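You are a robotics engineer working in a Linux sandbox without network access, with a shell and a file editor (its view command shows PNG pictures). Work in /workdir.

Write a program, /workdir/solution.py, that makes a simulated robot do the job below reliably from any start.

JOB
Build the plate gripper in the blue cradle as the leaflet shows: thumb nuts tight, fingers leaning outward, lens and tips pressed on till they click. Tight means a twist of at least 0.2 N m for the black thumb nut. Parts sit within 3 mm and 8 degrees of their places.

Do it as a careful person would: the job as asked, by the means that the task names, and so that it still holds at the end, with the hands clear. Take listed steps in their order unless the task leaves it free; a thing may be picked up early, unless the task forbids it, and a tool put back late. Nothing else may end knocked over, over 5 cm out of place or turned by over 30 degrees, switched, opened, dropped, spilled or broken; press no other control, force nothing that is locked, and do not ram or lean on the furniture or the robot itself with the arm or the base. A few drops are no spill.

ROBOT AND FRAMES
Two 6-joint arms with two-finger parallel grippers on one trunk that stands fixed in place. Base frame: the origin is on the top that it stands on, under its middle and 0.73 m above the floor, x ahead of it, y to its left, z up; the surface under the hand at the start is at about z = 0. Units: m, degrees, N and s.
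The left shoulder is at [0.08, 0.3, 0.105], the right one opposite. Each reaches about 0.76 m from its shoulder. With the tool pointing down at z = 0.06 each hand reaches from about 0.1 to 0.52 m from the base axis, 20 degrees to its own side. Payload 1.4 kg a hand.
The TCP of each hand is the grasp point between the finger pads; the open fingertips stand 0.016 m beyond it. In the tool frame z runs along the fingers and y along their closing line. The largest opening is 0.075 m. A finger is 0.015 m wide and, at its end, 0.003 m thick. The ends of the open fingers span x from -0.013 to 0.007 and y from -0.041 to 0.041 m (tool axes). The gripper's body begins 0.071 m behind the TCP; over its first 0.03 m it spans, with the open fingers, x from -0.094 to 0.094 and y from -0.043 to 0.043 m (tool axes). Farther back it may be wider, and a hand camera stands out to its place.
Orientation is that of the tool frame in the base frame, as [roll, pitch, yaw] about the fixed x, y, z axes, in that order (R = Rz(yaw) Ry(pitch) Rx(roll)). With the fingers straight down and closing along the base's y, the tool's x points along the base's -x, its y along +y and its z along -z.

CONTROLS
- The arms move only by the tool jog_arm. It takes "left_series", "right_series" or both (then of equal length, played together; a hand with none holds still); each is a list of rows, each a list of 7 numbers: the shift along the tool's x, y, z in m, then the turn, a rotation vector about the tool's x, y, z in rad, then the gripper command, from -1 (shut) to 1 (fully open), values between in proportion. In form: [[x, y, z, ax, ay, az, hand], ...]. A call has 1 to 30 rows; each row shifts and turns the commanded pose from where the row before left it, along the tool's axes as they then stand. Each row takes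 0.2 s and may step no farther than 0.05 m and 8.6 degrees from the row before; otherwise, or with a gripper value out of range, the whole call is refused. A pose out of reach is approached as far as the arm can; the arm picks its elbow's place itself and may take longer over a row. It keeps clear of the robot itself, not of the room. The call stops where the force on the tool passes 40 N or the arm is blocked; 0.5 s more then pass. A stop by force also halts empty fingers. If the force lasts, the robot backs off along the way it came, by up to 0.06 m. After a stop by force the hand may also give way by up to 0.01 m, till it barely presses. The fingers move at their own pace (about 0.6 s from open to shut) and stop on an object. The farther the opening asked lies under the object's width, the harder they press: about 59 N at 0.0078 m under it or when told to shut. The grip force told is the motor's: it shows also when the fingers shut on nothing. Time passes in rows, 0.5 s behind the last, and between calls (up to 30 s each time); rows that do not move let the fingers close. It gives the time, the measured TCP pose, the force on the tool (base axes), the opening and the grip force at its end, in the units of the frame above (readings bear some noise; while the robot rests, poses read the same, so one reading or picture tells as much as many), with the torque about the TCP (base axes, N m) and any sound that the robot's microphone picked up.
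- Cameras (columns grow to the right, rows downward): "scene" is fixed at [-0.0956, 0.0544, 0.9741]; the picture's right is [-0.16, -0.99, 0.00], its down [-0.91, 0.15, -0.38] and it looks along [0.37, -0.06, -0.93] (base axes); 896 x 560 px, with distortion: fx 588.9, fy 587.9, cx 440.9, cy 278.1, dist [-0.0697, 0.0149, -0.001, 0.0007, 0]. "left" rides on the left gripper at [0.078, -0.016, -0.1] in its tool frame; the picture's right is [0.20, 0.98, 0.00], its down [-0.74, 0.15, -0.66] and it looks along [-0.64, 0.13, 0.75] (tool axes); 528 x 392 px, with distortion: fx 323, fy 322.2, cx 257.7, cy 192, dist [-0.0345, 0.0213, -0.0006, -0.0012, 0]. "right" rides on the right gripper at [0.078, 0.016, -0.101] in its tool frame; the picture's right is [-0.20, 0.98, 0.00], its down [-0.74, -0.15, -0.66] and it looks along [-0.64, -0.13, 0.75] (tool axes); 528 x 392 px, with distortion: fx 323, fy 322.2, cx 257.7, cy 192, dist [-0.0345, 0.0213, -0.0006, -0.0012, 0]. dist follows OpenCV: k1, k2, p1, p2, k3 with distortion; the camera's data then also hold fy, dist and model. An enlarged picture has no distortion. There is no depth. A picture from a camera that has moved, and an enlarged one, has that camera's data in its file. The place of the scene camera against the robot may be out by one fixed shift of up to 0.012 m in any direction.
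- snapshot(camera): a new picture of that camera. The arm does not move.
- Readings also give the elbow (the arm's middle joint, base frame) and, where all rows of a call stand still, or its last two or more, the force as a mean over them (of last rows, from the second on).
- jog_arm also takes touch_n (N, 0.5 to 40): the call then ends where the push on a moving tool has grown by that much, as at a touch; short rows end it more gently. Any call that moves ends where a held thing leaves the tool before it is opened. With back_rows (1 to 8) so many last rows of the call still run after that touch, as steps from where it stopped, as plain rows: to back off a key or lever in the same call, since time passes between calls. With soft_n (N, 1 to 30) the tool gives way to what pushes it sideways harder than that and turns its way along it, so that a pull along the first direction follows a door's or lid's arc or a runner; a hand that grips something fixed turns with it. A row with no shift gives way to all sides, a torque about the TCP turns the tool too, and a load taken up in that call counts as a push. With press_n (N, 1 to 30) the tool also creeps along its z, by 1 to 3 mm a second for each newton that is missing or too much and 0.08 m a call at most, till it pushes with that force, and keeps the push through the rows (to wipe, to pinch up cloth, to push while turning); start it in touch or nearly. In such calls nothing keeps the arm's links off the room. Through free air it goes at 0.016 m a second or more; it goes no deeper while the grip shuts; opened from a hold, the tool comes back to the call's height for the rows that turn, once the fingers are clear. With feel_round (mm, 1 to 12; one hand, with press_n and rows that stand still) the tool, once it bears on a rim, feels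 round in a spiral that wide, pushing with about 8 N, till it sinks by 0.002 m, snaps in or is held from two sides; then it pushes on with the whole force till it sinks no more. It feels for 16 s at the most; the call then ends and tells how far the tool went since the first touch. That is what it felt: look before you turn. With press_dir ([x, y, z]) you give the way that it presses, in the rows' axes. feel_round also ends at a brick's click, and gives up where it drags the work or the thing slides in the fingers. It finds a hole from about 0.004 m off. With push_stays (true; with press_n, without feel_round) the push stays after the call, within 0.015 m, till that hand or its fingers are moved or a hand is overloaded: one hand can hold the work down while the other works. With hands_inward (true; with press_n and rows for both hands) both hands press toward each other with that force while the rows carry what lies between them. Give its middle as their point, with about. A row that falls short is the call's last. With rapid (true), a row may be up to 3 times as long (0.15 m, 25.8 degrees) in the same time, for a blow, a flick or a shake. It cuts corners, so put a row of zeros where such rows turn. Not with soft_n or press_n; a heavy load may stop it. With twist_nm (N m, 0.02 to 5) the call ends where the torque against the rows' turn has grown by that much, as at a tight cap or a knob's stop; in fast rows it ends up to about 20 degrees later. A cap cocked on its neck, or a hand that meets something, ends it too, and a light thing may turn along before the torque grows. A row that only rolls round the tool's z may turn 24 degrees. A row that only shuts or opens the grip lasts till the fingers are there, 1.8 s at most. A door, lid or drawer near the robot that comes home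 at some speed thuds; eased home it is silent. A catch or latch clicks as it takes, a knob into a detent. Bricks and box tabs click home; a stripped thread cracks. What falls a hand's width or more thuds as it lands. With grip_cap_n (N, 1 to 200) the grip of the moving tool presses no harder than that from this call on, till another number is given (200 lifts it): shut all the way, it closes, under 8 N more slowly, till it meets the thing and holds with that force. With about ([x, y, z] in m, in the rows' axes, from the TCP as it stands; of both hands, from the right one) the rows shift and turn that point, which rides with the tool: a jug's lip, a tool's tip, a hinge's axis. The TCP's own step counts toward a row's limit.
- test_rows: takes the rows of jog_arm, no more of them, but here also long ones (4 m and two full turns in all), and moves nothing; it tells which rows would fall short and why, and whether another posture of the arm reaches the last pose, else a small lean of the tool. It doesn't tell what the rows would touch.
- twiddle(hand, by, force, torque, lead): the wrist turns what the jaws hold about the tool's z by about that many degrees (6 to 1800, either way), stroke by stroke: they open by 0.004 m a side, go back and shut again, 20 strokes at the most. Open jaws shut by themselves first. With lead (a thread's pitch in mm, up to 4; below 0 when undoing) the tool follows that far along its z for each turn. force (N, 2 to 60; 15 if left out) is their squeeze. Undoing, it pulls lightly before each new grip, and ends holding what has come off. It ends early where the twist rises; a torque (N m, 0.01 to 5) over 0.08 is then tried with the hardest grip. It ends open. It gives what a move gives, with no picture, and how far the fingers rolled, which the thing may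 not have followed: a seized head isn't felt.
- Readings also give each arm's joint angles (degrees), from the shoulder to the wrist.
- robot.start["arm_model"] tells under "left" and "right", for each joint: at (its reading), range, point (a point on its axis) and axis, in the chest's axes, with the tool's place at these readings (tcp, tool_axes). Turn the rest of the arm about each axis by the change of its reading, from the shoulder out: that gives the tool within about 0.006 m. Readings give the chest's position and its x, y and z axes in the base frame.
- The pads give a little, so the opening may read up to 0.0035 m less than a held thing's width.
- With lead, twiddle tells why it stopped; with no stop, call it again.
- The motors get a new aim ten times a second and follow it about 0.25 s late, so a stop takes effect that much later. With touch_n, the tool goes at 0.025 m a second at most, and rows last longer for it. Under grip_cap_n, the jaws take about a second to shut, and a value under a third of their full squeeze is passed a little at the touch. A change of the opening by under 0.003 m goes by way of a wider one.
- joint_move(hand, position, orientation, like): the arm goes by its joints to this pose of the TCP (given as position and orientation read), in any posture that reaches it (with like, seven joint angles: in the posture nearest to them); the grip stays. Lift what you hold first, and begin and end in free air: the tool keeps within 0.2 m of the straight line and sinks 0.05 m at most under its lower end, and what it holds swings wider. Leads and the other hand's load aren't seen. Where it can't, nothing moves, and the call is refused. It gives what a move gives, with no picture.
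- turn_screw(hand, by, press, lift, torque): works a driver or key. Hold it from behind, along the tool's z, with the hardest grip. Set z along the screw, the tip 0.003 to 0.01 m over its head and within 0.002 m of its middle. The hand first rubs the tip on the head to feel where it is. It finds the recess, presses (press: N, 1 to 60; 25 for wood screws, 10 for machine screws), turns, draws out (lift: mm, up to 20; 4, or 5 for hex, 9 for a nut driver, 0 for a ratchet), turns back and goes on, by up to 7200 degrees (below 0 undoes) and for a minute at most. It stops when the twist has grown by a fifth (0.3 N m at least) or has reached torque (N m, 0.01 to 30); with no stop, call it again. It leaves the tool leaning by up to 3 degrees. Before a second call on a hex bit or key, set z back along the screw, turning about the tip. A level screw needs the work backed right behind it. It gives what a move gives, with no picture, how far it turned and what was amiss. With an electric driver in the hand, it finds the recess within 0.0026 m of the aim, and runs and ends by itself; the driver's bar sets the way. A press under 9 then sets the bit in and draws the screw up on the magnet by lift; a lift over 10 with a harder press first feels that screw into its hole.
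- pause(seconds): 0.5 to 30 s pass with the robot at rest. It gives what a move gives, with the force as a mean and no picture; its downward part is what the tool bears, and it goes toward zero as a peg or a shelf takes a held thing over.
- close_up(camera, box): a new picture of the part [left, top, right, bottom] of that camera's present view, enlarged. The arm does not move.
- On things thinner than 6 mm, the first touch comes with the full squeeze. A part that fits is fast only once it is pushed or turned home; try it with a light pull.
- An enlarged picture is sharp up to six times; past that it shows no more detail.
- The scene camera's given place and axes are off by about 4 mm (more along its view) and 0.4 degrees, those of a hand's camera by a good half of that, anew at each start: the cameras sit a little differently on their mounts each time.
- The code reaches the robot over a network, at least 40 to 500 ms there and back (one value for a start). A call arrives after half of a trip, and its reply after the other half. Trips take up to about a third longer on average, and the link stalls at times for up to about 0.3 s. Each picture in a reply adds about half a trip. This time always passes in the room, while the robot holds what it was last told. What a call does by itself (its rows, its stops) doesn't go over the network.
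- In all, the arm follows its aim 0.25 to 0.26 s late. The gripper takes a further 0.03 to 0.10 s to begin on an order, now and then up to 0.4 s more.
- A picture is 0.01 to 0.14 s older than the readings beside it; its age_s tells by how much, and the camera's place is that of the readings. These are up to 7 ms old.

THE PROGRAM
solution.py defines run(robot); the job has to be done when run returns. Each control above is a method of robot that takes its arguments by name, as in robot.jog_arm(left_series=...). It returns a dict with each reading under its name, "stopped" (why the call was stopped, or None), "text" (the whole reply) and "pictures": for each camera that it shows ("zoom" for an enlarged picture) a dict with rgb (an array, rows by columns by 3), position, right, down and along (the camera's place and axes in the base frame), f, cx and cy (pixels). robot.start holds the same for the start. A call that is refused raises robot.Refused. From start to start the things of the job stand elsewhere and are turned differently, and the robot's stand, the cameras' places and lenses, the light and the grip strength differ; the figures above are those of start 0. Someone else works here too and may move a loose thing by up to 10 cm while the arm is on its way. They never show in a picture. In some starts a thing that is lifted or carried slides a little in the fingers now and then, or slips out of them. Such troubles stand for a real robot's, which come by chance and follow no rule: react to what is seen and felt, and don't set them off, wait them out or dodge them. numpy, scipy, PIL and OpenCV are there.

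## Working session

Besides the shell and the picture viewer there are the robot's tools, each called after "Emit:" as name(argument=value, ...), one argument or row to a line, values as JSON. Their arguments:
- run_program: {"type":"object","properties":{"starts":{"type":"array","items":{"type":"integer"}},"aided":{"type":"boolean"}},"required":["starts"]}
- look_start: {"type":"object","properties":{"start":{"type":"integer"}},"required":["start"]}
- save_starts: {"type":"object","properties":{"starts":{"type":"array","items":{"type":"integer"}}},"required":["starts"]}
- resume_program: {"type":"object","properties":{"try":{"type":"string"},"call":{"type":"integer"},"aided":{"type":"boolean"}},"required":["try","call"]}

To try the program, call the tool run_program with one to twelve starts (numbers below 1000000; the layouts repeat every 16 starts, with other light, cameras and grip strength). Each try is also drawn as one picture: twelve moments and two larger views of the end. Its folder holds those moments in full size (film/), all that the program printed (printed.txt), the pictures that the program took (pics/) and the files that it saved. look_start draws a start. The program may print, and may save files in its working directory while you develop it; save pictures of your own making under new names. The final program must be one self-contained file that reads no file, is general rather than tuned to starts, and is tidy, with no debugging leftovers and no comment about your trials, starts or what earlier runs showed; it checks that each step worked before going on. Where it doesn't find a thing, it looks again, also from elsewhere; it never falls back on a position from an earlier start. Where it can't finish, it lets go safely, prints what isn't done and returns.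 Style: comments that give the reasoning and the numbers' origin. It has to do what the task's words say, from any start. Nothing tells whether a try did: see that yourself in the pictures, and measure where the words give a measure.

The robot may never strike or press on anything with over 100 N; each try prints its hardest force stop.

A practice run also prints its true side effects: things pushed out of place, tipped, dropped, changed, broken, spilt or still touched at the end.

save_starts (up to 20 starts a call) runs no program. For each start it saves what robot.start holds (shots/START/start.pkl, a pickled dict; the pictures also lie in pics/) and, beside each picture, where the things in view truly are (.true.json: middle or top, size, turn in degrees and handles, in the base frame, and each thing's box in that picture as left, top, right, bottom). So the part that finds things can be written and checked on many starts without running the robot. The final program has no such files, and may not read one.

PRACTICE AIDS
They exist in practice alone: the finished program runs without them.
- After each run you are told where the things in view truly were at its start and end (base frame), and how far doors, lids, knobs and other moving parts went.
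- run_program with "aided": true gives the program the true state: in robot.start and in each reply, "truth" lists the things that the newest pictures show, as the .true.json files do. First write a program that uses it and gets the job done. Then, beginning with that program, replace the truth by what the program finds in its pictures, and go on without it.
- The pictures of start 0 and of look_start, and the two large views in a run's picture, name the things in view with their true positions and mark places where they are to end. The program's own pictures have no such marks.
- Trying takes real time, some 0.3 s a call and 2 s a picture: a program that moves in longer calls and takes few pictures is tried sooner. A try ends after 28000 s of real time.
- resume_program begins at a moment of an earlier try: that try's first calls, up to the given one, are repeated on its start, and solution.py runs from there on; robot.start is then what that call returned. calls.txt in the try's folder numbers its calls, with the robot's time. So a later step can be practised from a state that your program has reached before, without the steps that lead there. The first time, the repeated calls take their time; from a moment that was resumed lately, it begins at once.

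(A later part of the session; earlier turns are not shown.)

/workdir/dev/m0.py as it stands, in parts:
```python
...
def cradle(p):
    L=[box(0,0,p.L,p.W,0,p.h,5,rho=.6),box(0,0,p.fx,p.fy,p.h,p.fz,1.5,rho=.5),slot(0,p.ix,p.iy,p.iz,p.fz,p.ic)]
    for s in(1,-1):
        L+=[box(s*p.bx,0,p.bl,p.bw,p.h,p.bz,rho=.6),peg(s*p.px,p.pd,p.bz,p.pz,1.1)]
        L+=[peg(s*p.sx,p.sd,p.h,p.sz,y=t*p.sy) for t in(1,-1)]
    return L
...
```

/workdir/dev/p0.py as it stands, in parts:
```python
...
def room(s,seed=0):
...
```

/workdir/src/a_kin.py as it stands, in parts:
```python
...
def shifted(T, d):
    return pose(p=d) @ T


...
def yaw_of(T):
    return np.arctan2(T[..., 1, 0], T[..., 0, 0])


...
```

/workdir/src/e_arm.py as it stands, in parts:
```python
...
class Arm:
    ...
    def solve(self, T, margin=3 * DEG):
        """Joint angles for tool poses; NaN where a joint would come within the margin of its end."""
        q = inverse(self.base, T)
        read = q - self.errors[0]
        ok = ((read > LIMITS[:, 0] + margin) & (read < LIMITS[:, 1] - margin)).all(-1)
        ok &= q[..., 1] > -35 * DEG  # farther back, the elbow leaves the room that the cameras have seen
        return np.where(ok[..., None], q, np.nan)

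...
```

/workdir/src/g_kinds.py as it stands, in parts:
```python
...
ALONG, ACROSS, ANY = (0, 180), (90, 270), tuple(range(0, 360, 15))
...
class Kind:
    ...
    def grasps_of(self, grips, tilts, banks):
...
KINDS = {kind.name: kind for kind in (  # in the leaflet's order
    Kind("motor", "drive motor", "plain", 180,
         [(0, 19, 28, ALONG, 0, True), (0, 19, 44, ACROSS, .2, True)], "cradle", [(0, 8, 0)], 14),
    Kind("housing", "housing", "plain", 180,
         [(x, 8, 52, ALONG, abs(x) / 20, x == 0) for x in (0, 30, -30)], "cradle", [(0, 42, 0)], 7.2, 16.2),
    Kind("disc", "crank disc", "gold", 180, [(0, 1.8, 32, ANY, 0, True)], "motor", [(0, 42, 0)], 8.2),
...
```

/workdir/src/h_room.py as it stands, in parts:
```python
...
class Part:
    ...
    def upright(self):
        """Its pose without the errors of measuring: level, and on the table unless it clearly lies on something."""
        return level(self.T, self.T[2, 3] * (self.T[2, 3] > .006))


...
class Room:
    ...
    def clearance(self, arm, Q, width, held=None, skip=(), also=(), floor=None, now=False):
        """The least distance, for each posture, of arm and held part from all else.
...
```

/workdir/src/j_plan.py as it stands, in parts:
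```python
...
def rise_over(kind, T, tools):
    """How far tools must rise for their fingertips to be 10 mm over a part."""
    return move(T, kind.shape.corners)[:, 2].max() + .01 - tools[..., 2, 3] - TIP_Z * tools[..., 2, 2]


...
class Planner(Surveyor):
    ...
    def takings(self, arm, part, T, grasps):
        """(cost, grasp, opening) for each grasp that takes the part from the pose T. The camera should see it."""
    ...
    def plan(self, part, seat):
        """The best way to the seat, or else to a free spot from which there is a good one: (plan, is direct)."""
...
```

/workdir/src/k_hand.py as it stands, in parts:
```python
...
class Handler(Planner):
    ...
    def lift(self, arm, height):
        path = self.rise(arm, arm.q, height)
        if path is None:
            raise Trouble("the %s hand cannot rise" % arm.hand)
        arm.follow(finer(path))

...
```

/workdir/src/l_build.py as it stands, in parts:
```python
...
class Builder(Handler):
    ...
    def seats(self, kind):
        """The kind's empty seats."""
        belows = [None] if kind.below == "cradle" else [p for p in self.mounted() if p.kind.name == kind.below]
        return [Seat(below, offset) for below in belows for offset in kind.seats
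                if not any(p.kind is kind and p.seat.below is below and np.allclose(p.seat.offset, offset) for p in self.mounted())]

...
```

```bash
cd /workdir; cat src/b_shape.py src/c_vision.py src/d_parts.py
```

```text
from a_kin import *  # build: skip


# ----------------------------------------------------------------------------
# Shapes. A shape is a list of lofts: convex cross-sections stacked along z,
# solid (+1) or cut away (-1), with edges rounded by some radius. All in mm.
# ----------------------------------------------------------------------------

def rect(x, y, sx, sy, z, r=0):
    arc = np.arange(5) * 22.5 if r else [0]
    return np.array([[x + a * (sx / 2 - r) + r * np.cos((90 * k + t) * DEG),
                      y + b * (sy / 2 - r) + r * np.sin((90 * k + t) * DEG), z]
                     for k, (a, b) in enumerate(((1, 1), (-1, 1), (-1, -1), (1, -1))) for t in arc])


def lathe(profile, x=0, y=0, sign=1, rho=0):
    """A round loft from (diameter, height) pairs."""
    n = 32 if max(d for d, _ in profile) > 10.7 else 16
    t = np.arange(n) * 2 * np.pi / n
    circle = np.c_[np.cos(t), np.sin(t), 0 * t] * (1 + (np.pi / n) ** 2 / 3) / 2  # same mean radius
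    return [circle * d + [x, y, z] for d, z in profile], sign, rho


def box(x, sx, sy, z0, z1, r=0, chamfer=0, rho=0, y=0):
    top = [rect(x, y, sx - 2 * chamfer, sy - 2 * chamfer, z1, r)] if chamfer else []
    return [rect(x, y, sx, sy, z0, r), rect(x, y, sx, sy, z1 - chamfer, r)] + top, 1, rho


def peg(x, d, z0, z1, chamfer=0, rho=0, y=0):
    top = [(d - 2 * chamfer, z1)] if chamfer else []
    return lathe([(d, z0), (d, z1 - chamfer)] + top, x, y, 1, rho)


def slot(x, sx, sy, z0, z1, chamfer=0):
    return box(x, sx, sy, z0, z1, 0, chamfer)[0][:2] + (
        [rect(x, 0, sx + 2 * chamfer, sy + 2 * chamfer, z1)] if chamfer else []), -1, 0


def bore(x, d, z0, z1, chamfer):
    return lathe([(d, z0), (d, z1 - chamfer), (d + 2 * chamfer, z1)], x, sign=-1)


class Shape:
    """Points along a shape's edges, and the planes that bound its convex pieces."""

    def __init__(self, lofts, spacing, counts=None):
        edges, planes, signs, self.first, self.solids, self.lofts = [], [], [], [], [], lofts
        for sections, sign, rho in lofts:
            S = np.array(sections) * MM
            after = np.roll(S, -1, 1)
            N = unit(np.cross(after[1:] - S[:-1], S[1:] - after[:-1]))
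            up = np.tile(EZ, (S.shape[1], 1))
            radius = np.full(len(up), rho * MM)
            for i in range(len(S)):
                below = sign * (N[i - 1] if i else -up)
                edges.append(np.c_[S[i], after[i], below, sign * N[i] if i < len(N) else up, radius])
            for i, n in enumerate(N):
                edges.append(np.c_[S[i], S[i + 1], sign * np.roll(n, 1, 0), sign * n, radius])
                self.first.append(sum(map(len, planes)))
                signs.append(sign)
                caps = [[0, 0, -1, -S[i, 0, 2]], [0, 0, 1, S[i + 1, 0, 2]]]
                planes.append(np.r_[np.c_[n, (n * S[i]).sum(1)], caps])
                if sign > 0:
                    self.solids.append(np.r_[S[i], S[i + 1]])
        self.planes, self.signs = np.concatenate(planes).astype(np.float32), np.array(signs, np.float32)
        E = np.concatenate(edges)
        length = np.linalg.norm(E[:, 3:6] - E[:, :3], axis=1) / (spacing * MM)
        self.counts = np.maximum(1, np.round(length)).astype(int) if counts is None else counts
        t = np.concatenate([(np.arange(c) + .5) / c for c in self.counts])
        self.share = np.repeat(length / self.counts, self.counts)
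        E = np.repeat(E, self.counts, 0)
        self.P = E[:, :3] + t[:, None] * (E[:, 3:6] - E[:, :3])
        self.D, self.N1, self.N2, self.rho = unit(E[:, 3:6] - E[:, :3]), E[:, 6:9], E[:, 9:12], E[:, 12]
        self.cos = (self.N1 * self.N2).sum(1)
        self.crease = self.cos < .89  # facets of a round face meet at under 27 degrees
        self.corners = np.concatenate(self.solids)
        self.centre = (self.corners.min(0) + self.corners.max(0)) / 2
        self.radius = np.linalg.norm(self.corners - self.centre, axis=1).max()

    def thickness(self, X, eye):
        """How much material lies between the points X and the eye."""
        n, d = self.planes[:, :3], self.planes[:, 3]
        a = X.astype(np.float32) @ n.T - d
        slope = a - (n @ eye.astype(np.float32) - d)
        slope[np.abs(slope) < 1e-9] = 1e-9
        t = a / slope
        enter = np.maximum.reduceat(np.where(slope > 0, t, 0), self.first, 1).clip(0, 1)
        leave = np.minimum.reduceat(np.where(slope > 0, 1, t), self.first, 1).clip(0, 1)
        return np.maximum(leave - enter, 0) @ self.signs * np.linalg.norm(X - eye, axis=1)

    def hides(self, X, eye):
        ray = unit(X - eye)
        i = np.flatnonzero(np.linalg.norm(np.cross(self.centre - eye, ray), axis=1) < self.radius)
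        hidden = np.zeros(len(X), bool)
        if len(i):
            hidden[i] = self.thickness(X[i], eye) > .3 * MM
        return hidden

    def visible(self, eye):
        """The edge points seen from the eye, and which of them are on an outline."""
        front1, front2 = ((N * (eye - self.P)).sum(1) > 0 for N in (self.N1, self.N2))
        i = np.flatnonzero(np.where(self.crease, front1 | front2, front1 ^ front2))
        i = i[self.thickness(self.P[i] + unit(self.N1[i] + self.N2[i]) * .1 * MM, eye) < .15 * MM]
        return i, (front1 ^ front2)[i]

    def points(self, eye, i):
        """Where those edge points show, given the rounding of the edges."""
        v, N1, N2 = unit(eye - self.P[i]), self.N1[i], self.N2[i]
        f1, f2 = (N1 * v).sum(1)[:, None], (N2 * v).sum(1)[:, None]
        n = np.where(f1 * f2 < 0, np.abs(f2) * N1 + np.abs(f1) * N2, N1 + N2)
        return self.P[i] + self.rho[i, None] * (unit(n) - (N1 + N2) / np.maximum(1 + self.cos[i, None], .3))
from b_shape import *  # build: skip


# ----------------------------------------------------------------------------
# Seeing: a shape is laid over a picture and moved till its edges lie on the
# picture's edges. Logarithms of the colours make that independent of the light.
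# ----------------------------------------------------------------------------

OPPONENT = np.array([[.33, .8, -.45], [.34, -.8, -.45], [.33, 0, .9]], np.float32)


class View:
    """A picture without distortion, the camera's pose and the things that block its sight."""

    def __init__(self, picture, camera, hiders=()):
        self.rgb, self.f = picture["rgb"], picture["f"]
        self.c = np.array([picture["cx"], picture["cy"]], float)
        self.cache = {}
        self.place(camera, hiders)

    def place(self, camera, hiders):
        self.camera, self.hiders = camera, list(hiders)
        self.eye, self.to_camera = camera[:3, 3], inv(camera)

    def px(self, X):
        X = move(self.to_camera, X)
        return X[..., :2] / np.maximum(X[..., 2:], 1e-3) * self.f + self.c

    def ray(self, u):
        d = (np.asarray(u, float) - self.c) / self.f
        return np.concatenate([d, np.ones_like(d[..., :1])], -1) @ self.camera[:3, :3].T

    def ground(self, u, z=0.0):
        d = self.ray(u)
        return self.eye + d * (z - self.eye[2]) / np.minimum(d[..., 2:], -1e-3)

    def shows(self, X, hiders=()):
        u = self.px(X)
        ok = ((u > 2) & (u < np.array(self.rgb.shape[1::-1]) - 3)).all(1)
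        for shape, T in self.hiders + list(hiders):
            i, back = np.flatnonzero(ok), inv(T)
            ok[i] = ~shape.hides(move(back, X[i]), move(back, self.eye))
        return ok

    def mask(self, things, grow=0):
        """The pixels that the (shape, pose) pairs cover."""
        mask = np.zeros(self.rgb.shape[:2], np.uint8)
        for shape, T in things:
            for solid in shape.solids:
                X = move(T, solid)
                ahead = move(self.to_camera, X)[:, 2] > .005
                if ahead.sum() > 2:
                    u = np.round(self.px(X[ahead])).clip(-2e4, 2e4).astype(np.int32)
                    cv2.fillConvexPoly(mask, cv2.convexHull(u), 1)
        change = cv2.dilate if grow > 0 else cv2.erode
        return change(mask, np.ones((2 * abs(grow) + 1,) * 2, np.uint8)) > 0

    def gradient(self, blur):
        if blur not in self.cache:
            F = cv2.GaussianBlur(np.log(self.rgb.astype(np.float32) + 25) @ OPPONENT, (0, 0), blur)
            k = np.sqrt(blur * blur + .6) * 2.5 / 8  # a sharp step then reads as its height
            self.cache[blur] = [cv2.Sobel(F, cv2.CV_32F, a, 1 - a, scale=k) for a in (1, 0)]
        return self.cache[blur]

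    def forget(self):
        """Free the memory of all but the masks."""
        self.cache = {key: value for key, value in self.cache.items() if key in ("colours", "room")}

    def peaks(self, u, n, reach, blur):
        """Offsets and strengths (0 to 1) of the edges along the normals n through the pixels u."""
        k = np.arange(-reach - 1, reach + 2)
        where = (u[:, None] + k[None, :, None] * n[:, None]).astype(np.float32)
        gx, gy = (cv2.remap(g, where, None, cv2.INTER_LINEAR) for g in self.gradient(blur))
        nx, ny = n.astype(np.float32).T[:, :, None, None]
        across, along = ((gx * nx + gy * ny) ** 2).sum(2), ((gx * ny - gy * nx) ** 2).sum(2)
        g = np.sqrt(across)
        left, mid, right = g[:, :-2], g[:, 1:-1], g[:, 2:]
        top = (mid >= left) & (mid > right)
        offset = k[1:-1] + np.where(top, .5 * (left - right) / np.minimum(left - 2 * mid + right, -1e-9), 0)
        aligned = (across / (across + along + 1e-9))[:, 1:-1] ** 6
        return offset, top * mid * mid / (mid * mid + .06 ** 2) * aligned  # 6 % contrast counts half

    def responses(self, step):
        """Blurred edge strength for eight directions, on a grid of so many pixels."""
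        if ("responses", step) not in self.cache:
            gx, gy = self.gradient(1.3)
            xx, xy, yy = (gx * gx).sum(2), (gx * gy).sum(2), (gy * gy).sum(2)
            maps = []
            for a in np.arange(8) * np.pi / 8:
                p = (xx * np.cos(a) ** 2 + xy * np.sin(2 * a) + yy * np.sin(a) ** 2).astype(np.float32)
                p = cv2.dilate(p / (p + .08 ** 2) * (p / (xx + yy + 1e-9)) ** 3, np.ones((3, 3)))
                maps.append(cv2.GaussianBlur(p, (0, 0), .6 * step)[::step, ::step])
            self.cache["responses", step] = np.array(maps)
        return self.cache["responses", step]


class Edges:
    """The edge points of a shape that a view shows, and how they move with the shape."""

    def __init__(self, view, shape, T, hiders=()):
        eye = move(inv(T), view.eye)
        i, outline = shape.visible(eye)
        X = move(T, shape.points(eye, i))
        ok = view.shows(X, hiders)
        self.seen = shape.share[i[ok]].sum() / max(shape.share[i].sum(), 1e-9)
        self.i, self.outline, self.X = i[ok], outline[ok], X[ok]
        Y = move(view.to_camera, self.X)
        D = shape.D[self.i] @ (view.to_camera @ T)[:3, :3].T
        t = D[:, :2] - Y[:, :2] / Y[:, 2:] * D[:, 2:]
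        self.weight = np.minimum(np.linalg.norm(t, axis=1) * shape.share[self.i], 1.3)
        self.u, self.n = view.px(self.X), unit(t)[:, ::-1] * [-1, 1]
        g = np.c_[self.n, -(self.n * Y[:, :2]).sum(1) / Y[:, 2]] * view.f / Y[:, 2:]
        self.g = g @ view.camera[:3, :3].T  # pixels across the edge for each metre of shift

    def jacobian(self, origin):
        return np.c_[self.g, np.cross(self.X - origin, self.g)]


def loose(xy, z, tilt, yaw):
    """Information matrix of a pose that is known within so many mm and degrees."""
    return np.diag(1 / np.array([xy * MM, xy * MM, z * MM, tilt * DEG, tilt * DEG, yaw * DEG]) ** 2)


def fit(views, body, T, prior, widths=(5, 3, 2, 1.3, .9), hiders=(), anchor=None):
    """Pose, score (share of edges found, 0 to 1) and information matrix of the best fit.

    The body is a shape, or a list of shapes with their poses in it. Each edge
    point is drawn to the picture's edges within a width that shrinks from round
    to round; the prior holds the pose near the anchor.
    """
    anchor = T if anchor is None else anchor
    members = body if isinstance(body, list) else [(body, np.eye(4))]
    for width in widths:
        origin, sets, placed = T[:3, 3], [], [(shape, T @ offset) for shape, offset in members]
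        for view, member in itertools.product(views, placed):
            e = Edges(view, *member, list(hiders) + [m for m in placed if m is not member])
            if len(e.i):
                found = view.peaks(e.u, e.n, int(2.5 * width + 2), .7 if width < 2.5 else 1.3)
                sets.append((e.jacobian(origin), e.weight, *found))
        if sum(len(s[0]) for s in sets) < 8:
            return T, 0.0, np.zeros((6, 6))
        J, weight, offset, strength = map(np.concatenate, zip(*sets))
        away, x = gap(anchor, T), np.zeros(6)
        for _ in range(6):
            pull = strength * np.exp(-.5 * ((offset - (J @ x)[:, None]) / width) ** 2)
            total = pull.sum(1)
            w = total / (total + .15) * weight * .25 / width ** 2  # neighbours err alike: four count as one
            H = (J.T * w) @ J
            x = np.linalg.solve(H + prior, J.T @ (w * (pull * offset).sum(1) / (total + 1e-9)) - prior @ away)
        T = nudge(T, origin, x)
    hit = (strength * np.exp(-.5 * (offset - (J @ x)[:, None]) ** 2)).max(1)
    return T, hit @ weight / weight.sum(), H


def slide(view, shape, T, reach, hiders=(), step=3):
    """Best shift of a shape across the picture within reach pixels: the shift and its score."""
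    e = Edges(view, shape, T, hiders)
    if len(e.i) < 8:
        return np.zeros(2), 0.0
    maps, r = view.responses(step), int(reach // step) + 1
    padded = view.cache.get(("padded", step, r))
    if padded is None:
        padded = view.cache["padded", step, r] = np.pad(maps, ((0, 0), (r, r + 1), (r, r + 1)))
    windows = np.lib.stride_tricks.sliding_window_view(padded, (2 * r + 1,) * 2, (1, 2))
    direction = np.round(np.arctan2(e.n[:, 1], e.n[:, 0]) / np.pi * 8).astype(int) % 8
    x, y = np.round(e.u / step).astype(int).T
    weight = (e.weight * (1 + e.outline)).astype(np.float32)
    score = np.tensordot(weight / weight.sum(), windows[direction, y, x], 1)
    y, x = np.unravel_index(score.argmax(), score.shape)
    return step * np.array([x - r, y - r]), float(score.max())


def slid(view, shape, T, shift):
    """The pose moved level by that shift in the picture."""
    centre = move(T, shape.centre)
    return shifted(T, view.ground(view.px(centre) + shift, centre[2]) - centre)


def span(view, shape, T):
    """The shape's size in the picture, in pixels."""
    return 2 * shape.radius * view.f / np.linalg.norm(move(T, shape.centre) - view.eye)


def search(view, shape, poses, reach, prior, hiders=(), keep=3):
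    """The best fit that starts from any of the poses, shifted by up to reach metres."""
    size = span(view, shape, poses[0])
    step = int(np.clip(min(size, size * .045 / shape.radius) / 36, 2, 7))
    pixels = size * reach / (2 * shape.radius)
    trials = [(*slide(view, shape, T, pixels, hiders, step), T) for T in poses]
    trials.sort(key=lambda trial: -trial[1])
    widths = [w for w in (8, 5, 3, 2, 1.3, .9) if w < 1.7 * step]
    fits = [fit([view], shape, slid(view, shape, T, shift), prior, widths, hiders) for shift, _, T in trials[:keep]]
    return max(fits, key=lambda f: f[1])
from c_vision import *  # build: skip


# ----------------------------------------------------------------------------
# The things of the job, measured in close-ups (mm; origin in the middle of the
# underside, x along the long side). Undersides are drawn 0.4 mm high, since
# their rounded edge shows there.
# ----------------------------------------------------------------------------

FOOT = .4
BOTH = (1, -1)

CRADLE = Shape(
    [box(0, 200, 70, FOOT, 8, 5, rho=.6), box(0, 60, 44, 8, 22, 1.5, rho=.5), slot(0, 44.8, 28.8, 8.5, 22, 1.4)]
    + [box(67 * s, 25.9, 39.8, 8, 42.1, rho=.6) for s in BOTH] + [peg(60 * s, 5.9, 42.1, 49.2, 1.1) for s in BOTH]
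    + [peg(91 * s, 8.6, 8, 9.5, y=25 * t) for s in BOTH for t in BOTH], 2.5)

SHAPES = {
    "motor": Shape(
        [box(0, 44, 28, z0, z1, rho=.8) for z0, z1 in ((FOOT, 6.1), (6.1, 27.3), (27.3, 34))]
        + [peg(0, 15.9, 34, 39.4, 1.2), box(0, 9, 5, 39.4, 50.2, chamfer=1.05)], 1.2),
    "housing": Shape(
        [box(0, 180, 52, FOOT, 24.4, 4, rho=.6), slot(0, 132, 43.8, 17, 24.4), slot(0, 132, 35.6, 7.9, 17),
         bore(0, 16.9, FOOT, 7.9, 1)] + [peg(78 * s, 5.6, 24.4, 40.2, 1) for s in BOTH]
        + [bore(60 * s, 6.9, FOOT, 7.9, 1) for s in BOTH], 2.5),
    "disc": Shape(
        [peg(0, 32, FOOT, 8, rho=.4), slot(0, 9.7, 5.7, FOOT, 8, .8)]
        + [peg(11.5 * s, 5, 8, 15.2, 1) for s in BOTH], .8),
    "slider": Shape(
        [box(0, 42, 42.6, FOOT, 7, 2, rho=.5), slot(-12, 6, 24, FOOT, 7, .95),
         box(9, 14, 16, 7, 22, chamfer=.8), box(9, 8, 12, 22, 34, chamfer=1.2)], 1),
    "cover": Shape(
        [box(0, 180, 52, FOOT, 6, 4, rho=.6), peg(0, 22, 6, 19.8), peg(0, 14, 19.8, 27.1, 1)]
        + [slot(29 * s, 24.9, 17.4, FOOT, 6, 1) for s in BOTH] + [bore(78 * s, 6.7, FOOT, 6, 1) for s in BOTH], 2),
    "nut": Shape([peg(0, 14.5, FOOT, 4), peg(0, 25, 4.2, 16, rho=.3), bore(0, 6.8, FOOT, 16, .8)], .8),
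    "lens": Shape([lathe([(22, FOOT), (22, 11.2), (21, 13), (18.4, 14.7), (13, 16.3), (5, 17)])], .8),
    "finger": Shape(
        [box(0, 24, 24, FOOT, 13, 2, rho=.4), box(0, 24, 24, 13, 17, 2, rho=.7),
         ([rect(0, 0, 15.7, 13.9, 17), rect(11.33, 0, 17.34, 13.9, 40.6), rect(14, 0, 12, 13.9, 52.6)], 1, .8),
         peg(14, 7.9, 52.6, 63.9, 1.2)], 1),
    "tip": Shape([peg(0, 17, FOOT, 12.5), lathe([(17, 12.5), (17, 15), (12, 17.6)])], .8),
}

# One jaw in the tool frame: z, then the span along x, then inner and outer face beyond half the opening.
JAW = [(-68, -94, 7, 3.6, 31), (-54.8, -66, 7, 3, 25), (-14.1, -29.9, 6.8, 1.1, 7.8), (12.7, -6, 6.7, -.15, 3)]


@functools.lru_cache(64)
def jaws(width, rails=False):
    """The gripper at an opening; the rails are what else of it the hand's camera sees."""
    lofts = [([rect((x0 + x1) / 2, s * (width / MM + y0 + y1) / 2, x1 - x0, y1 - y0, z)
               for z, x0, x1, y0, y1 in JAW[0 if rails else 1:]], 1, 0) for s in BOTH]
    return Shape(lofts + [box(-42, 104, 150, -100, -61)] * rails, 50 if rails else 1)
```

```bash
cd /workdir/dev; cat > q4.py <<'E'
from p0 import *
for seed in range(4):
    job=room(4,seed)
    kind=KINDS['disc']; part=[p for p in job.parts if p.kind is kind][0]
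    for n in ('motor','housing'):
        p=[p for p in job.parts if p.kind.name==n][0]; p.T=job.cradle@KINDS[n].seats[0]; p.seat=(None,0)
    motor=[p for p in job.parts if p.kind.name=='motor'][0]
    seat=motor.T@kind.seats[0]
    print(seed,part.T[:3,3],yaw_of(part.T)/DEG,'cradle',job.cradle[:3,3],[a.errors[0]/DEG for a in job.arms])
    for nm,gr in (('ord',kind.grasps),('str',kind.stretches)):
        for arm in job.arms:
            t=job.takings(arm,part,part.upright,gr); t.sort(key=lambda w:w[0])
            print(' ',nm,arm.hand,len(t),[(round(c,1),g.family[3:],round(o*1e3)) for c,g,o in t[:4]])
    try: pl,d=job.plan(part,seat); print('  plan',pl.arm.hand,pl.grasp.family,d,pl.cost)
    except Trouble as e: print('  ',e)
E
python q4.py; cat lay.py | head -30
```

```text
0 [0.14 0.29 0.  ] -113.0 cradle [ 0.19 -0.07  0.  ] [array([-0.33, -0.12,  0.83,  2.7 , -1.15, -0.01]), array([-0.8 ,  0.17,  0.12,  5.94,  0.22,  0.51])]
  ord left 0 []
  ord right 0 []
  str left 0 []
  str right 0 []
   neither hand can bring the crank disc to its place
1 [0.14 0.29 0.  ] -113.0 cradle [ 0.19 -0.07  0.  ] [array([ 0.28,  0.39, -0.31, -3.65,  0.  ,  0.06]), array([-0.15, -0.32,  0.52,  2.88, -0.06,  0.88])]
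  ord left 4 [(np.float64(0.0), (0, -12, 135), 46), (np.float64(0.0), (0, -12, 150), 46), (np.float64(0.0), (0, -12, 165), 46), (np.float64(1.6), (0, 0, 150), 46)]
  ord right 0 []
  str left 0 []
  str right 0 []
  plan left (0, 1.8, 32, 0, -12, 135) False 0.6729923217528316
2 [0.14 0.29 0.  ] -113.0 cradle [ 0.19 -0.07  0.  ] [array([ 0.47,  0.12,  1.12, -3.09,  0.04, -0.84]), array([-0.96,  0.08, -0.66, -2.81, -0.28,  1.11])]
  ord left 2 [(np.float64(0.0), (0, -12, 150), 46), (np.float64(1.5), (0, -12, 165), 46)]
  ord right 0 []
  str left 0 []
  str right 0 []
  plan left (0, 1.8, 32, 0, -12, 150) False 0.7126277535773027
3 [0.14 0.29 0.  ] -113.0 cradle [ 0.19 -0.07  0.  ] [array([-0.54, -0.23, -0.03, -2.03, -0.31, -0.55]), array([ 0.54,  0.24, -0.09, -3.87,  0.73,  0.7 ])]
  ord left 2 [(np.float64(0.0), (0, -12, 150), 46), (np.float64(0.4), (0, -12, 135), 46)]
  ord right 0 []
  str left 0 []
  str right 0 []
  plan left (0, 1.8, 32, 0, -12, 150) False 0.7145095792188448
from t0 import *
import os
class R: pass
def cradles():
    if os.path.exists('/workdir/dev/cradles.pkl'): return pickle.load(open('/workdir/dev/cradles.pkl','rb'))
    out={}
    for s in range(16):
        S=pickle.load(open(f'/workdir/shots/{s}/start.pkl','rb'))
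        p=undist(S['pictures']['scene']); v=View(p,camera_pose(p))
        body=[(SHAPES[n],T) for n,T in tposes(s)]
        best=max((fit([v],body,pose(p=[x,y,0]),loose(20,20,1,1),(5,3,2,1.3,.9)) for x in(-.01,0,.01) for y in(-.01,0,.01)),key=lambda f:f[1])
        v.place(inv(best[0])@v.camera,[])
        L=np.log(v.rgb+10.); G=v.ground(np.dstack(np.meshgrid(np.arange(896),np.arange(560))))
        lf=[t for t in truth(s) if t['name']=='leaflet'][0]; LT=flat(*lf['centre'][:2],lf['yaw']*DEG)
        m=((L[...,2]-L[...,0])>.45)&(G[...,0]>.1)&(G[...,0]<.5)&(abs(G[...,1])<.45)
        sp=v.ground(middle_of(blobs(m,100)[0]),.015)
        C,sc,H=search(v,CRADLE,flat(sp[0],sp[1],np.arange(0,180,5)*DEG),.06,loose(30,.1,.1,5))
        out[s]=flat(C[0,3],C[1,3],yaw_of(C)); print(s,round(best[1],2),round(sc,2),C[:2,3],yaw_of(C)/DEG,lf['centre'],lf['yaw'],lf['size'])
    pickle.dump(out,open('/workdir/dev/cradles.pkl','wb')); return out
if __name__=='__main__': cradles()
```

```bash
cd /workdir/dev; cat > q4b.py <<'E'
from p0 import *
import g_kinds
job=room(4,0)
kind=KINDS['disc']; part=[p for p in job.parts if p.kind is kind][0]
for n in ('motor','housing'):
    p=[p for p in job.parts if p.kind.name==n][0]; p.T=job.cradle@KINDS[n].seats[0]; p.seat=(None,0)
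print([(p.kind.name,p.T[:2,3].round(2)) for p in job.parts])
for arm in job.arms:
  for tilt in (-40,-32,-24,-18,-12,0,32,40,48,56):
    gr=kind.grasps_of([(0,1.8,32,ANY,0,True)],[tilt],(0,))
    tools=part.upright@np.array([g.G for g in gr]); lift=rise_over(kind,part.upright,tools)
    Q=arm.solve(tools,4*DEG); Q2=arm.solve(shifted(tools,lift[:,None]*EZ),4*DEG); Q3=arm.solve(shifted(tools,.045*EZ),2.5*DEG)
    ok=~np.isnan(Q).any(1)
    for i in np.flatnonzero(ok):
        print(arm.hand,tilt,gr[i].family[-1],(Q[i]/DEG).round(),'lift ok',~np.isnan(Q2[i,0]),~np.isnan(Q3[i,0]),'clear',(job.clearance(arm,Q[i],.046,skip=[part],floor=0)*1e3).round(1),(job.clearance(arm,Q2[i],.046,skip=[part],floor=0)*1e3).round(1))
E
python q4b.py; cd ..; ls runs/030_start4* -d; ls shots/4/pics
```

```text
[('motor', array([ 0.19, -0.07])), ('housing', array([ 0.19, -0.07])), ('disc', array([0.14, 0.29])), ('cover', array([ 0.26, -0.31])), ('slider', array([ 0.36, -0.06])), ('finger', array([ 0.27, -0.13])), ('slider', array([0.33, 0.1 ])), ('finger', array([ 0.11, -0.16])), ('nut', array([0.28, 0.18])), ('tip', array([ 0.41, -0.35])), ('nut', array([-0.  ,  0.17])), ('tip', array([ 0.02, -0.12])), ('lens', array([0.2 , 0.38]))]
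left -40 0 [-86.   1. 153.  63. -17.  21.] lift ok True True clear [-18.3] [-26.5]
left -40 15 [-73.   5. 149.  64. -16.  20.] lift ok True True clear [-10.9] [-18.3]
left -40 30 [-61.   8. 146.  65. -14.  17.] lift ok True True clear [-15.6] [-17.2]
left -40 45 [-50.  10. 142.  66. -12.  14.] lift ok True True clear [-19.2] [-19.9]
left -40 60 [-39.  13. 140.  67.  -9.  11.] lift ok True True clear [-20.8] [-20.7]
left -40 75 [-29.  14. 138.  68.  -6.   7.] lift ok True True clear [-20.] [-19.2]
left -40 90 [-18.  15. 137.  68.  -3.   4.] lift ok True True clear [-16.9] [-15.7]
left -40 105 [ -8.  15. 136.  68.   0.  -0.] lift ok True True clear [-12.] [-10.8]
left -40 120 [  2.  15. 137.  68.   3.  -4.] lift ok True True clear [-7.3] [-5.1]
left -40 135 [ 13.  14. 138.  68.   6.  -7.] lift ok True True clear [-7.3] [0.8]
left -40 150 [ 23.  13. 140.  67.   9. -11.] lift ok True True clear [-7.3] [0.2]
left -40 165 [ 34.  10. 142.  66.  12. -14.] lift ok True True clear [-7.3] [-3.7]
left -40 0 [ 45.   8. 146.  65.  14. -17.] lift ok True True clear [-7.3] [-4.9]
left -40 15 [ 57.   5. 149.  64.  16. -20.] lift ok True True clear [-10.1] [-9.5]
left -40 30 [ 70.   1. 153.  63.  17. -21.] lift ok True True clear [-18.7] [-24.6]
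left -40 45 [ 84.  -3. 157.  63.  17. -22.] lift ok True True clear [-29.] [-39.9]
left -40 60 [101.  -7. 160.  64.  16. -21.] lift ok True True clear [-38.] [-52.8]
left -40 75 [121. -10. 163.  65.  14. -17.] lift ok True True clear [-36.2] [-51.7]
left -40 135 [-137.  -10.  163.   65.  -14.   17.] lift ok True True clear [-36.4] [-51.7]
left -40 150 [-117.   -7.  160.   64.  -16.   21.] lift ok True True clear [-36.7] [-52.8]
left -40 165 [-100.   -3.  157.   63.  -17.   22.] lift ok True True clear [-29.] [-39.9]
left -32 0 [-83. -10. 155.  64. -16.  26.] lift ok True True clear [-27.5] [-32.4]
left -32 15 [-70.  -6. 152.  64. -14.  24.] lift ok True True clear [-14.7] [-27.5]
left -32 30 [-59.  -2. 148.  64. -12.  21.] lift ok True True clear [-10.8] [-14.4]
left -32 45 [-48.   1. 146.  64. -10.  17.] lift ok True True clear [-17.8] [-20.]
left -32 60 [-38.   3. 143.  65.  -8.  13.] lift ok True True clear [-23.5] [-25.4]
left -32 75 [-28.   5. 141.  65.  -5.   9.] lift ok True True clear [-26.2] [-27.6]
left -32 90 [-18.   6. 140.  66.  -3.   4.] lift ok True True clear [-24.5] [-25.5]
left -32 105 [ -8.   6. 140.  66.   0.  -0.] lift ok True True clear [-19.1] [-19.7]
left -32 120 [  2.   6. 140.  66.   3.  -4.] lift ok True True clear [-11.5] [-11.9]
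left -32 135 [ 12.   5. 141.  65.   5.  -9.] lift ok True True clear [-3.] [-3.3]
left -32 150 [ 22.   3. 143.  65.   8. -13.] lift ok True True clear [0.1] [-0.1]
left -32 165 [ 32.   1. 146.  64.  10. -17.] lift ok True True clear [1.3] [-4.]
left -32 0 [ 43.  -2. 148.  64.  12. -21.] lift ok True True clear [-5.1] [-8.6]
left -32 15 [ 54.  -6. 152.  64.  14. -24.] lift ok True True clear [-14.8] [-18.4]
left -32 30 [ 67. -11. 155.  64.  16. -26.] lift ok True True clear [-27.6] [-32.5]
left -32 45 [ 80. -15. 158.  65.  16. -28.] lift ok True True clear [-38.4] [-45.9]
left -32 60 [ 96. -21. 161.  68.  16. -27.] lift ok True True clear [-42.8] [-52.3]
left -32 75 [116. -25. 164.  71.  13. -22.] lift ok True True clear [-45.] [-45.8]
left -32 90 [142. -29. 166.  74.   8. -13.] lift ok True False clear [-58.6] [-57.7]
left -32 135 [-132.  -25.  164.   71.  -13.   22.] lift ok True True clear [-45.] [-45.8]
left -32 150 [-112.  -21.  161.   68.  -16.   27.] lift ok True True clear [-42.8] [-52.3]
left -32 165 [-96. -15. 158.  65. -16.  28.] lift ok True True clear [-38.4] [-45.8]
left -24 0 [-78. -22. 156.  66. -14.  33.] lift ok True True clear [-36.2] [-37.3]
left -24 15 [-66. -17. 154.  64. -12.  29.] lift ok True True clear [-25.] [-34.9]
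left -24 30 [-56. -13. 151.  64. -11.  25.] lift ok True True clear [-13.1] [-23.7]
left -24 45 [-46. -10. 148.  63.  -9.  20.] lift ok True True clear [-13.3] [-16.9]
left -24 60 [-36.  -7. 146.  64.  -7.  15.] lift ok True True clear [-22.4] [-27.]
left -24 75 [-27.  -5. 145.  64.  -5.  10.] lift ok True True clear [-28.6] [-34.2]
left -24 90 [-17.  -4. 144.  64.  -2.   5.] lift ok True True clear [-29.1] [-34.6]
left -24 105 [ -8.  -4. 144.  64.   0.  -0.] lift ok True True clear [-23.4] [-27.5]
left -24 120 [  1.  -4. 144.  64.   2.  -5.] lift ok True True clear [-13.9] [-16.9]
left -24 135 [ 11.  -5. 145.  64.   5. -10.] lift ok True True clear [-3.2] [-5.4]
left -24 150 [ 20.  -7. 146.  64.   7. -15.] lift ok True True clear [1.8] [-0.2]
left -24 165 [ 30. -10. 148.  63.   9. -20.] lift ok True True clear [-1.8] [-6.8]
left -24 0 [ 40. -13. 151.  64.  11. -25.] lift ok True True clear [-13.1] [-13.8]
left -24 15 [ 50. -17. 154.  64.  12. -29.] lift ok True True clear [-25.] [-26.8]
left -24 30 [ 62. -22. 156.  66.  14. -33.] lift ok True True clear [-36.2] [-37.3]
left -24 45 [ 74. -28. 159.  68.  14. -35.] lift ok True True clear [-43.6] [-45.1]
left -24 60 [ 89. -34. 162.  72.  14. -35.] lift ok False False clear [-41.9] [-1000.]
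left -24 150 [-105.  -34.  162.   72.  -14.   35.] lift ok False False clear [-41.9] [-1000.]
left -24 165 [-90. -28. 159.  68. -14.  35.] lift ok True True clear [-43.6] [-45.1]
left -18 0 [-73. -30. 157.  67. -12.  39.] lift ok True True clear [-40.6] [-38.4]
left -18 15 [-62. -25. 155.  65. -10.  34.] lift ok True True clear [-31.7] [-36.8]
left -18 30 [-53. -21. 153.  64.  -9.  29.] lift ok True True clear [-21.1] [-30.3]
left -18 45 [-44. -17. 150.  63.  -7.  23.] lift ok True True clear [-10.5] [-16.]
left -18 60 [-34. -15. 149.  63.  -6.  18.] lift ok True True clear [-19.2] [-25.8]
left -18 75 [-26. -13. 147.  63.  -4.  12.] lift ok True True clear [-27.7] [-37.2]
left -18 90 [-17. -12. 147.  63.  -2.   6.] lift ok True True clear [-30.] [-40.7]
left -18 105 [ -8. -11. 146.  63.   0.  -0.] lift ok True True clear [-24.3] [-32.2]
left -18 120 [  1. -12. 147.  63.   2.  -6.] lift ok True True clear [-13.9] [-19.2]
left -18 135 [ 10. -13. 147.  63.   4. -12.] lift ok True True clear [-7.6] [-5.6]
left -18 150 [ 18. -15. 149.  63.   6. -18.] lift ok True True clear [-3.4] [-1.8]
left -18 165 [ 27. -17. 150.  63.   7. -23.] lift ok True True clear [-10.5] [-11.1]
left -18 0 [ 37. -21. 153.  64.   9. -29.] lift ok True True clear [-21.1] [-20.2]
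left -18 15 [ 46. -25. 155.  65.  10. -34.] lift ok True True clear [-31.7] [-32.9]
left -18 30 [ 57. -30. 157.  67.  12. -39.] lift ok True True clear [-40.6] [-38.4]
left -12 15 [-57. -33. 156.  66.  -8.  40.] lift ok False False clear [-37.3] [-1000.]
left -12 30 [-49. -29. 154.  65.  -7.  34.] lift ok True True clear [-28.6] [-36.4]
left -12 45 [-40. -25. 152.  63.  -6.  27.] lift ok True True clear [-19.] [-22.4]
left -12 60 [-32. -22. 151.  63.  -4.  20.] lift ok True True clear [-14.5] [-22.6]
left -12 75 [-24. -21. 150.  62.  -3.  14.] lift ok True True clear [-24.8] [-37.5]
left -12 90 [-16. -19. 149.  62.  -1.   7.] lift ok True True clear [-28.8] [-45.8]
left -12 105 [ -8. -19. 149.  62.   0.  -0.] lift ok True True clear [-23.5] [-35.6]
left -12 120 [  0. -19. 149.  62.   1.  -7.] lift ok True True clear [-19.8] [-20.2]
left -12 135 [  8. -21. 150.  62.   3. -14.] lift ok True True clear [-14.6] [-4.5]
left -12 150 [ 16. -22. 151.  63.   4. -20.] lift ok True True clear [-9.7] [-7.4]
left -12 165 [ 24. -25. 152.  63.   6. -27.] lift ok True True clear [-19.] [-16.3]
left -12 0 [ 33. -29. 154.  65.   7. -34.] lift ok True True clear [-28.6] [-26.5]
left -12 15 [ 41. -33. 156.  66.   8. -40.] lift ok False False clear [-37.3] [-1000.]
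right -40 75 [ 71.  63.  49.  53. -37. 114.] lift ok True True clear [-7.3] [-11.1]
right -40 135 [  98.   71.   33.   65.   39. -108.] lift ok True False clear [-51.4] [-51.8]
right -32 75 [ 73.  66.  38.  64. -30. 114.] lift ok True True clear [-5.8] [-10.9]
right 32 165 [88. 64. 32. 57. 18. 31.] lift ok True False clear [-55.] [-53.1]
right 32 0 [86. 58. 44. 47. 10. 17.] lift ok True True clear [-50.8] [-53.3]
right 32 15 [85. 57. 47. 44.  1.  2.] lift ok True True clear [-53.6] [-53.4]
right 32 30 [ 83.  57.  46.  46.  -7. -12.] lift ok True True clear [-51.4] [-51.]
right 32 45 [ 82.  62.  37.  53. -15. -26.] lift ok True False clear [-47.2] [-40.8]
right 40 150 [91. 62. 39. 53. 31. 46.] lift ok True False clear [-69.7] [-69.3]
right 40 165 [89. 53. 57. 37. 23. 30.] lift ok True True clear [-53.1] [-57.3]
right 40 0 [87. 49. 65. 28. 13. 16.] lift ok True True clear [-52.5] [-55.1]
right 40 15 [85. 47. 68. 25.  2.  2.] lift ok True True clear [-53.2] [-49.5]
right 40 30 [ 83.  48.  66.  26.  -9. -11.] lift ok True True clear [-53.8] [-42.5]
right 40 45 [ 81.  51.  60.  33. -20. -25.] lift ok True True clear [-41.8] [-32.4]
right 40 60 [ 79.  58.  47.  46. -29. -41.] lift ok True True clear [-43.7] [-26.4]
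right 48 150 [93. 54. 56. 37. 38. 44.] lift ok True True clear [-58.2] [-55.8]
right 48 165 [91. 47. 72. 21. 28. 28.] lift ok True True clear [-52.] [-56.]
right 48 0 [88. 43. 80. 11. 15. 14.] lift ok True True clear [-53.6] [-48.5]
right 48 15 [85. 42. 82.  8.  2.  2.] lift ok True True clear [-53.5] [-42.9]
right 48 30 [ 82.  42.  81.  10. -11. -10.] lift ok True True clear [-40.9] [-32.5]
right 48 45 [ 79.  45.  75.  17. -24. -23.] lift ok True True clear [-33.2] [-25.6]
right 48 60 [ 77.  51.  63.  31. -35. -39.] lift ok True True clear [-29.7] [-17.6]
right 48 75 [ 76.  64.  37.  55. -43. -57.] lift ok True False clear [-23.2] [-11.7]
right 56 135 [96. 66. 36. 55. 53. 63.] lift ok True False clear [-62.4] [-58.7]
right 56 150 [94. 50. 68. 23. 44. 41.] lift ok True True clear [-51.1] [-51.8]
right 56 165 [92. 44. 83.  5. 32. 25.] lift ok True True clear [-54.4] [-49.3]
right 56 0 [89. 40. 91. -5. 18. 13.] lift ok True True clear [-53.] [-44.3]
right 56 15 [85. 38. 94. -8.  3.  2.] lift ok True True clear [-40.4] [-33.5]
right 56 30 [ 81.  39.  93.  -7. -13.  -9.] lift ok True True clear [-27.3] [-23.3]
right 56 45 [ 78.  42.  86.   1. -28. -21.] lift ok True True clear [-20.6] [-16.3]
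right 56 60 [ 75.  48.  74.  15. -41. -35.] lift ok True True clear [-14.9] [-12.8]
right 56 75 [ 74.  59.  51.  42. -50. -55.] lift ok True True clear [-10.3] [-8.2]
runs/030_start4
000_left.json
000_left.png
000_left.true.json
000_right.json
000_right.png
000_right.true.json
000_scene.json
000_scene.png
000_scene.true.json
```

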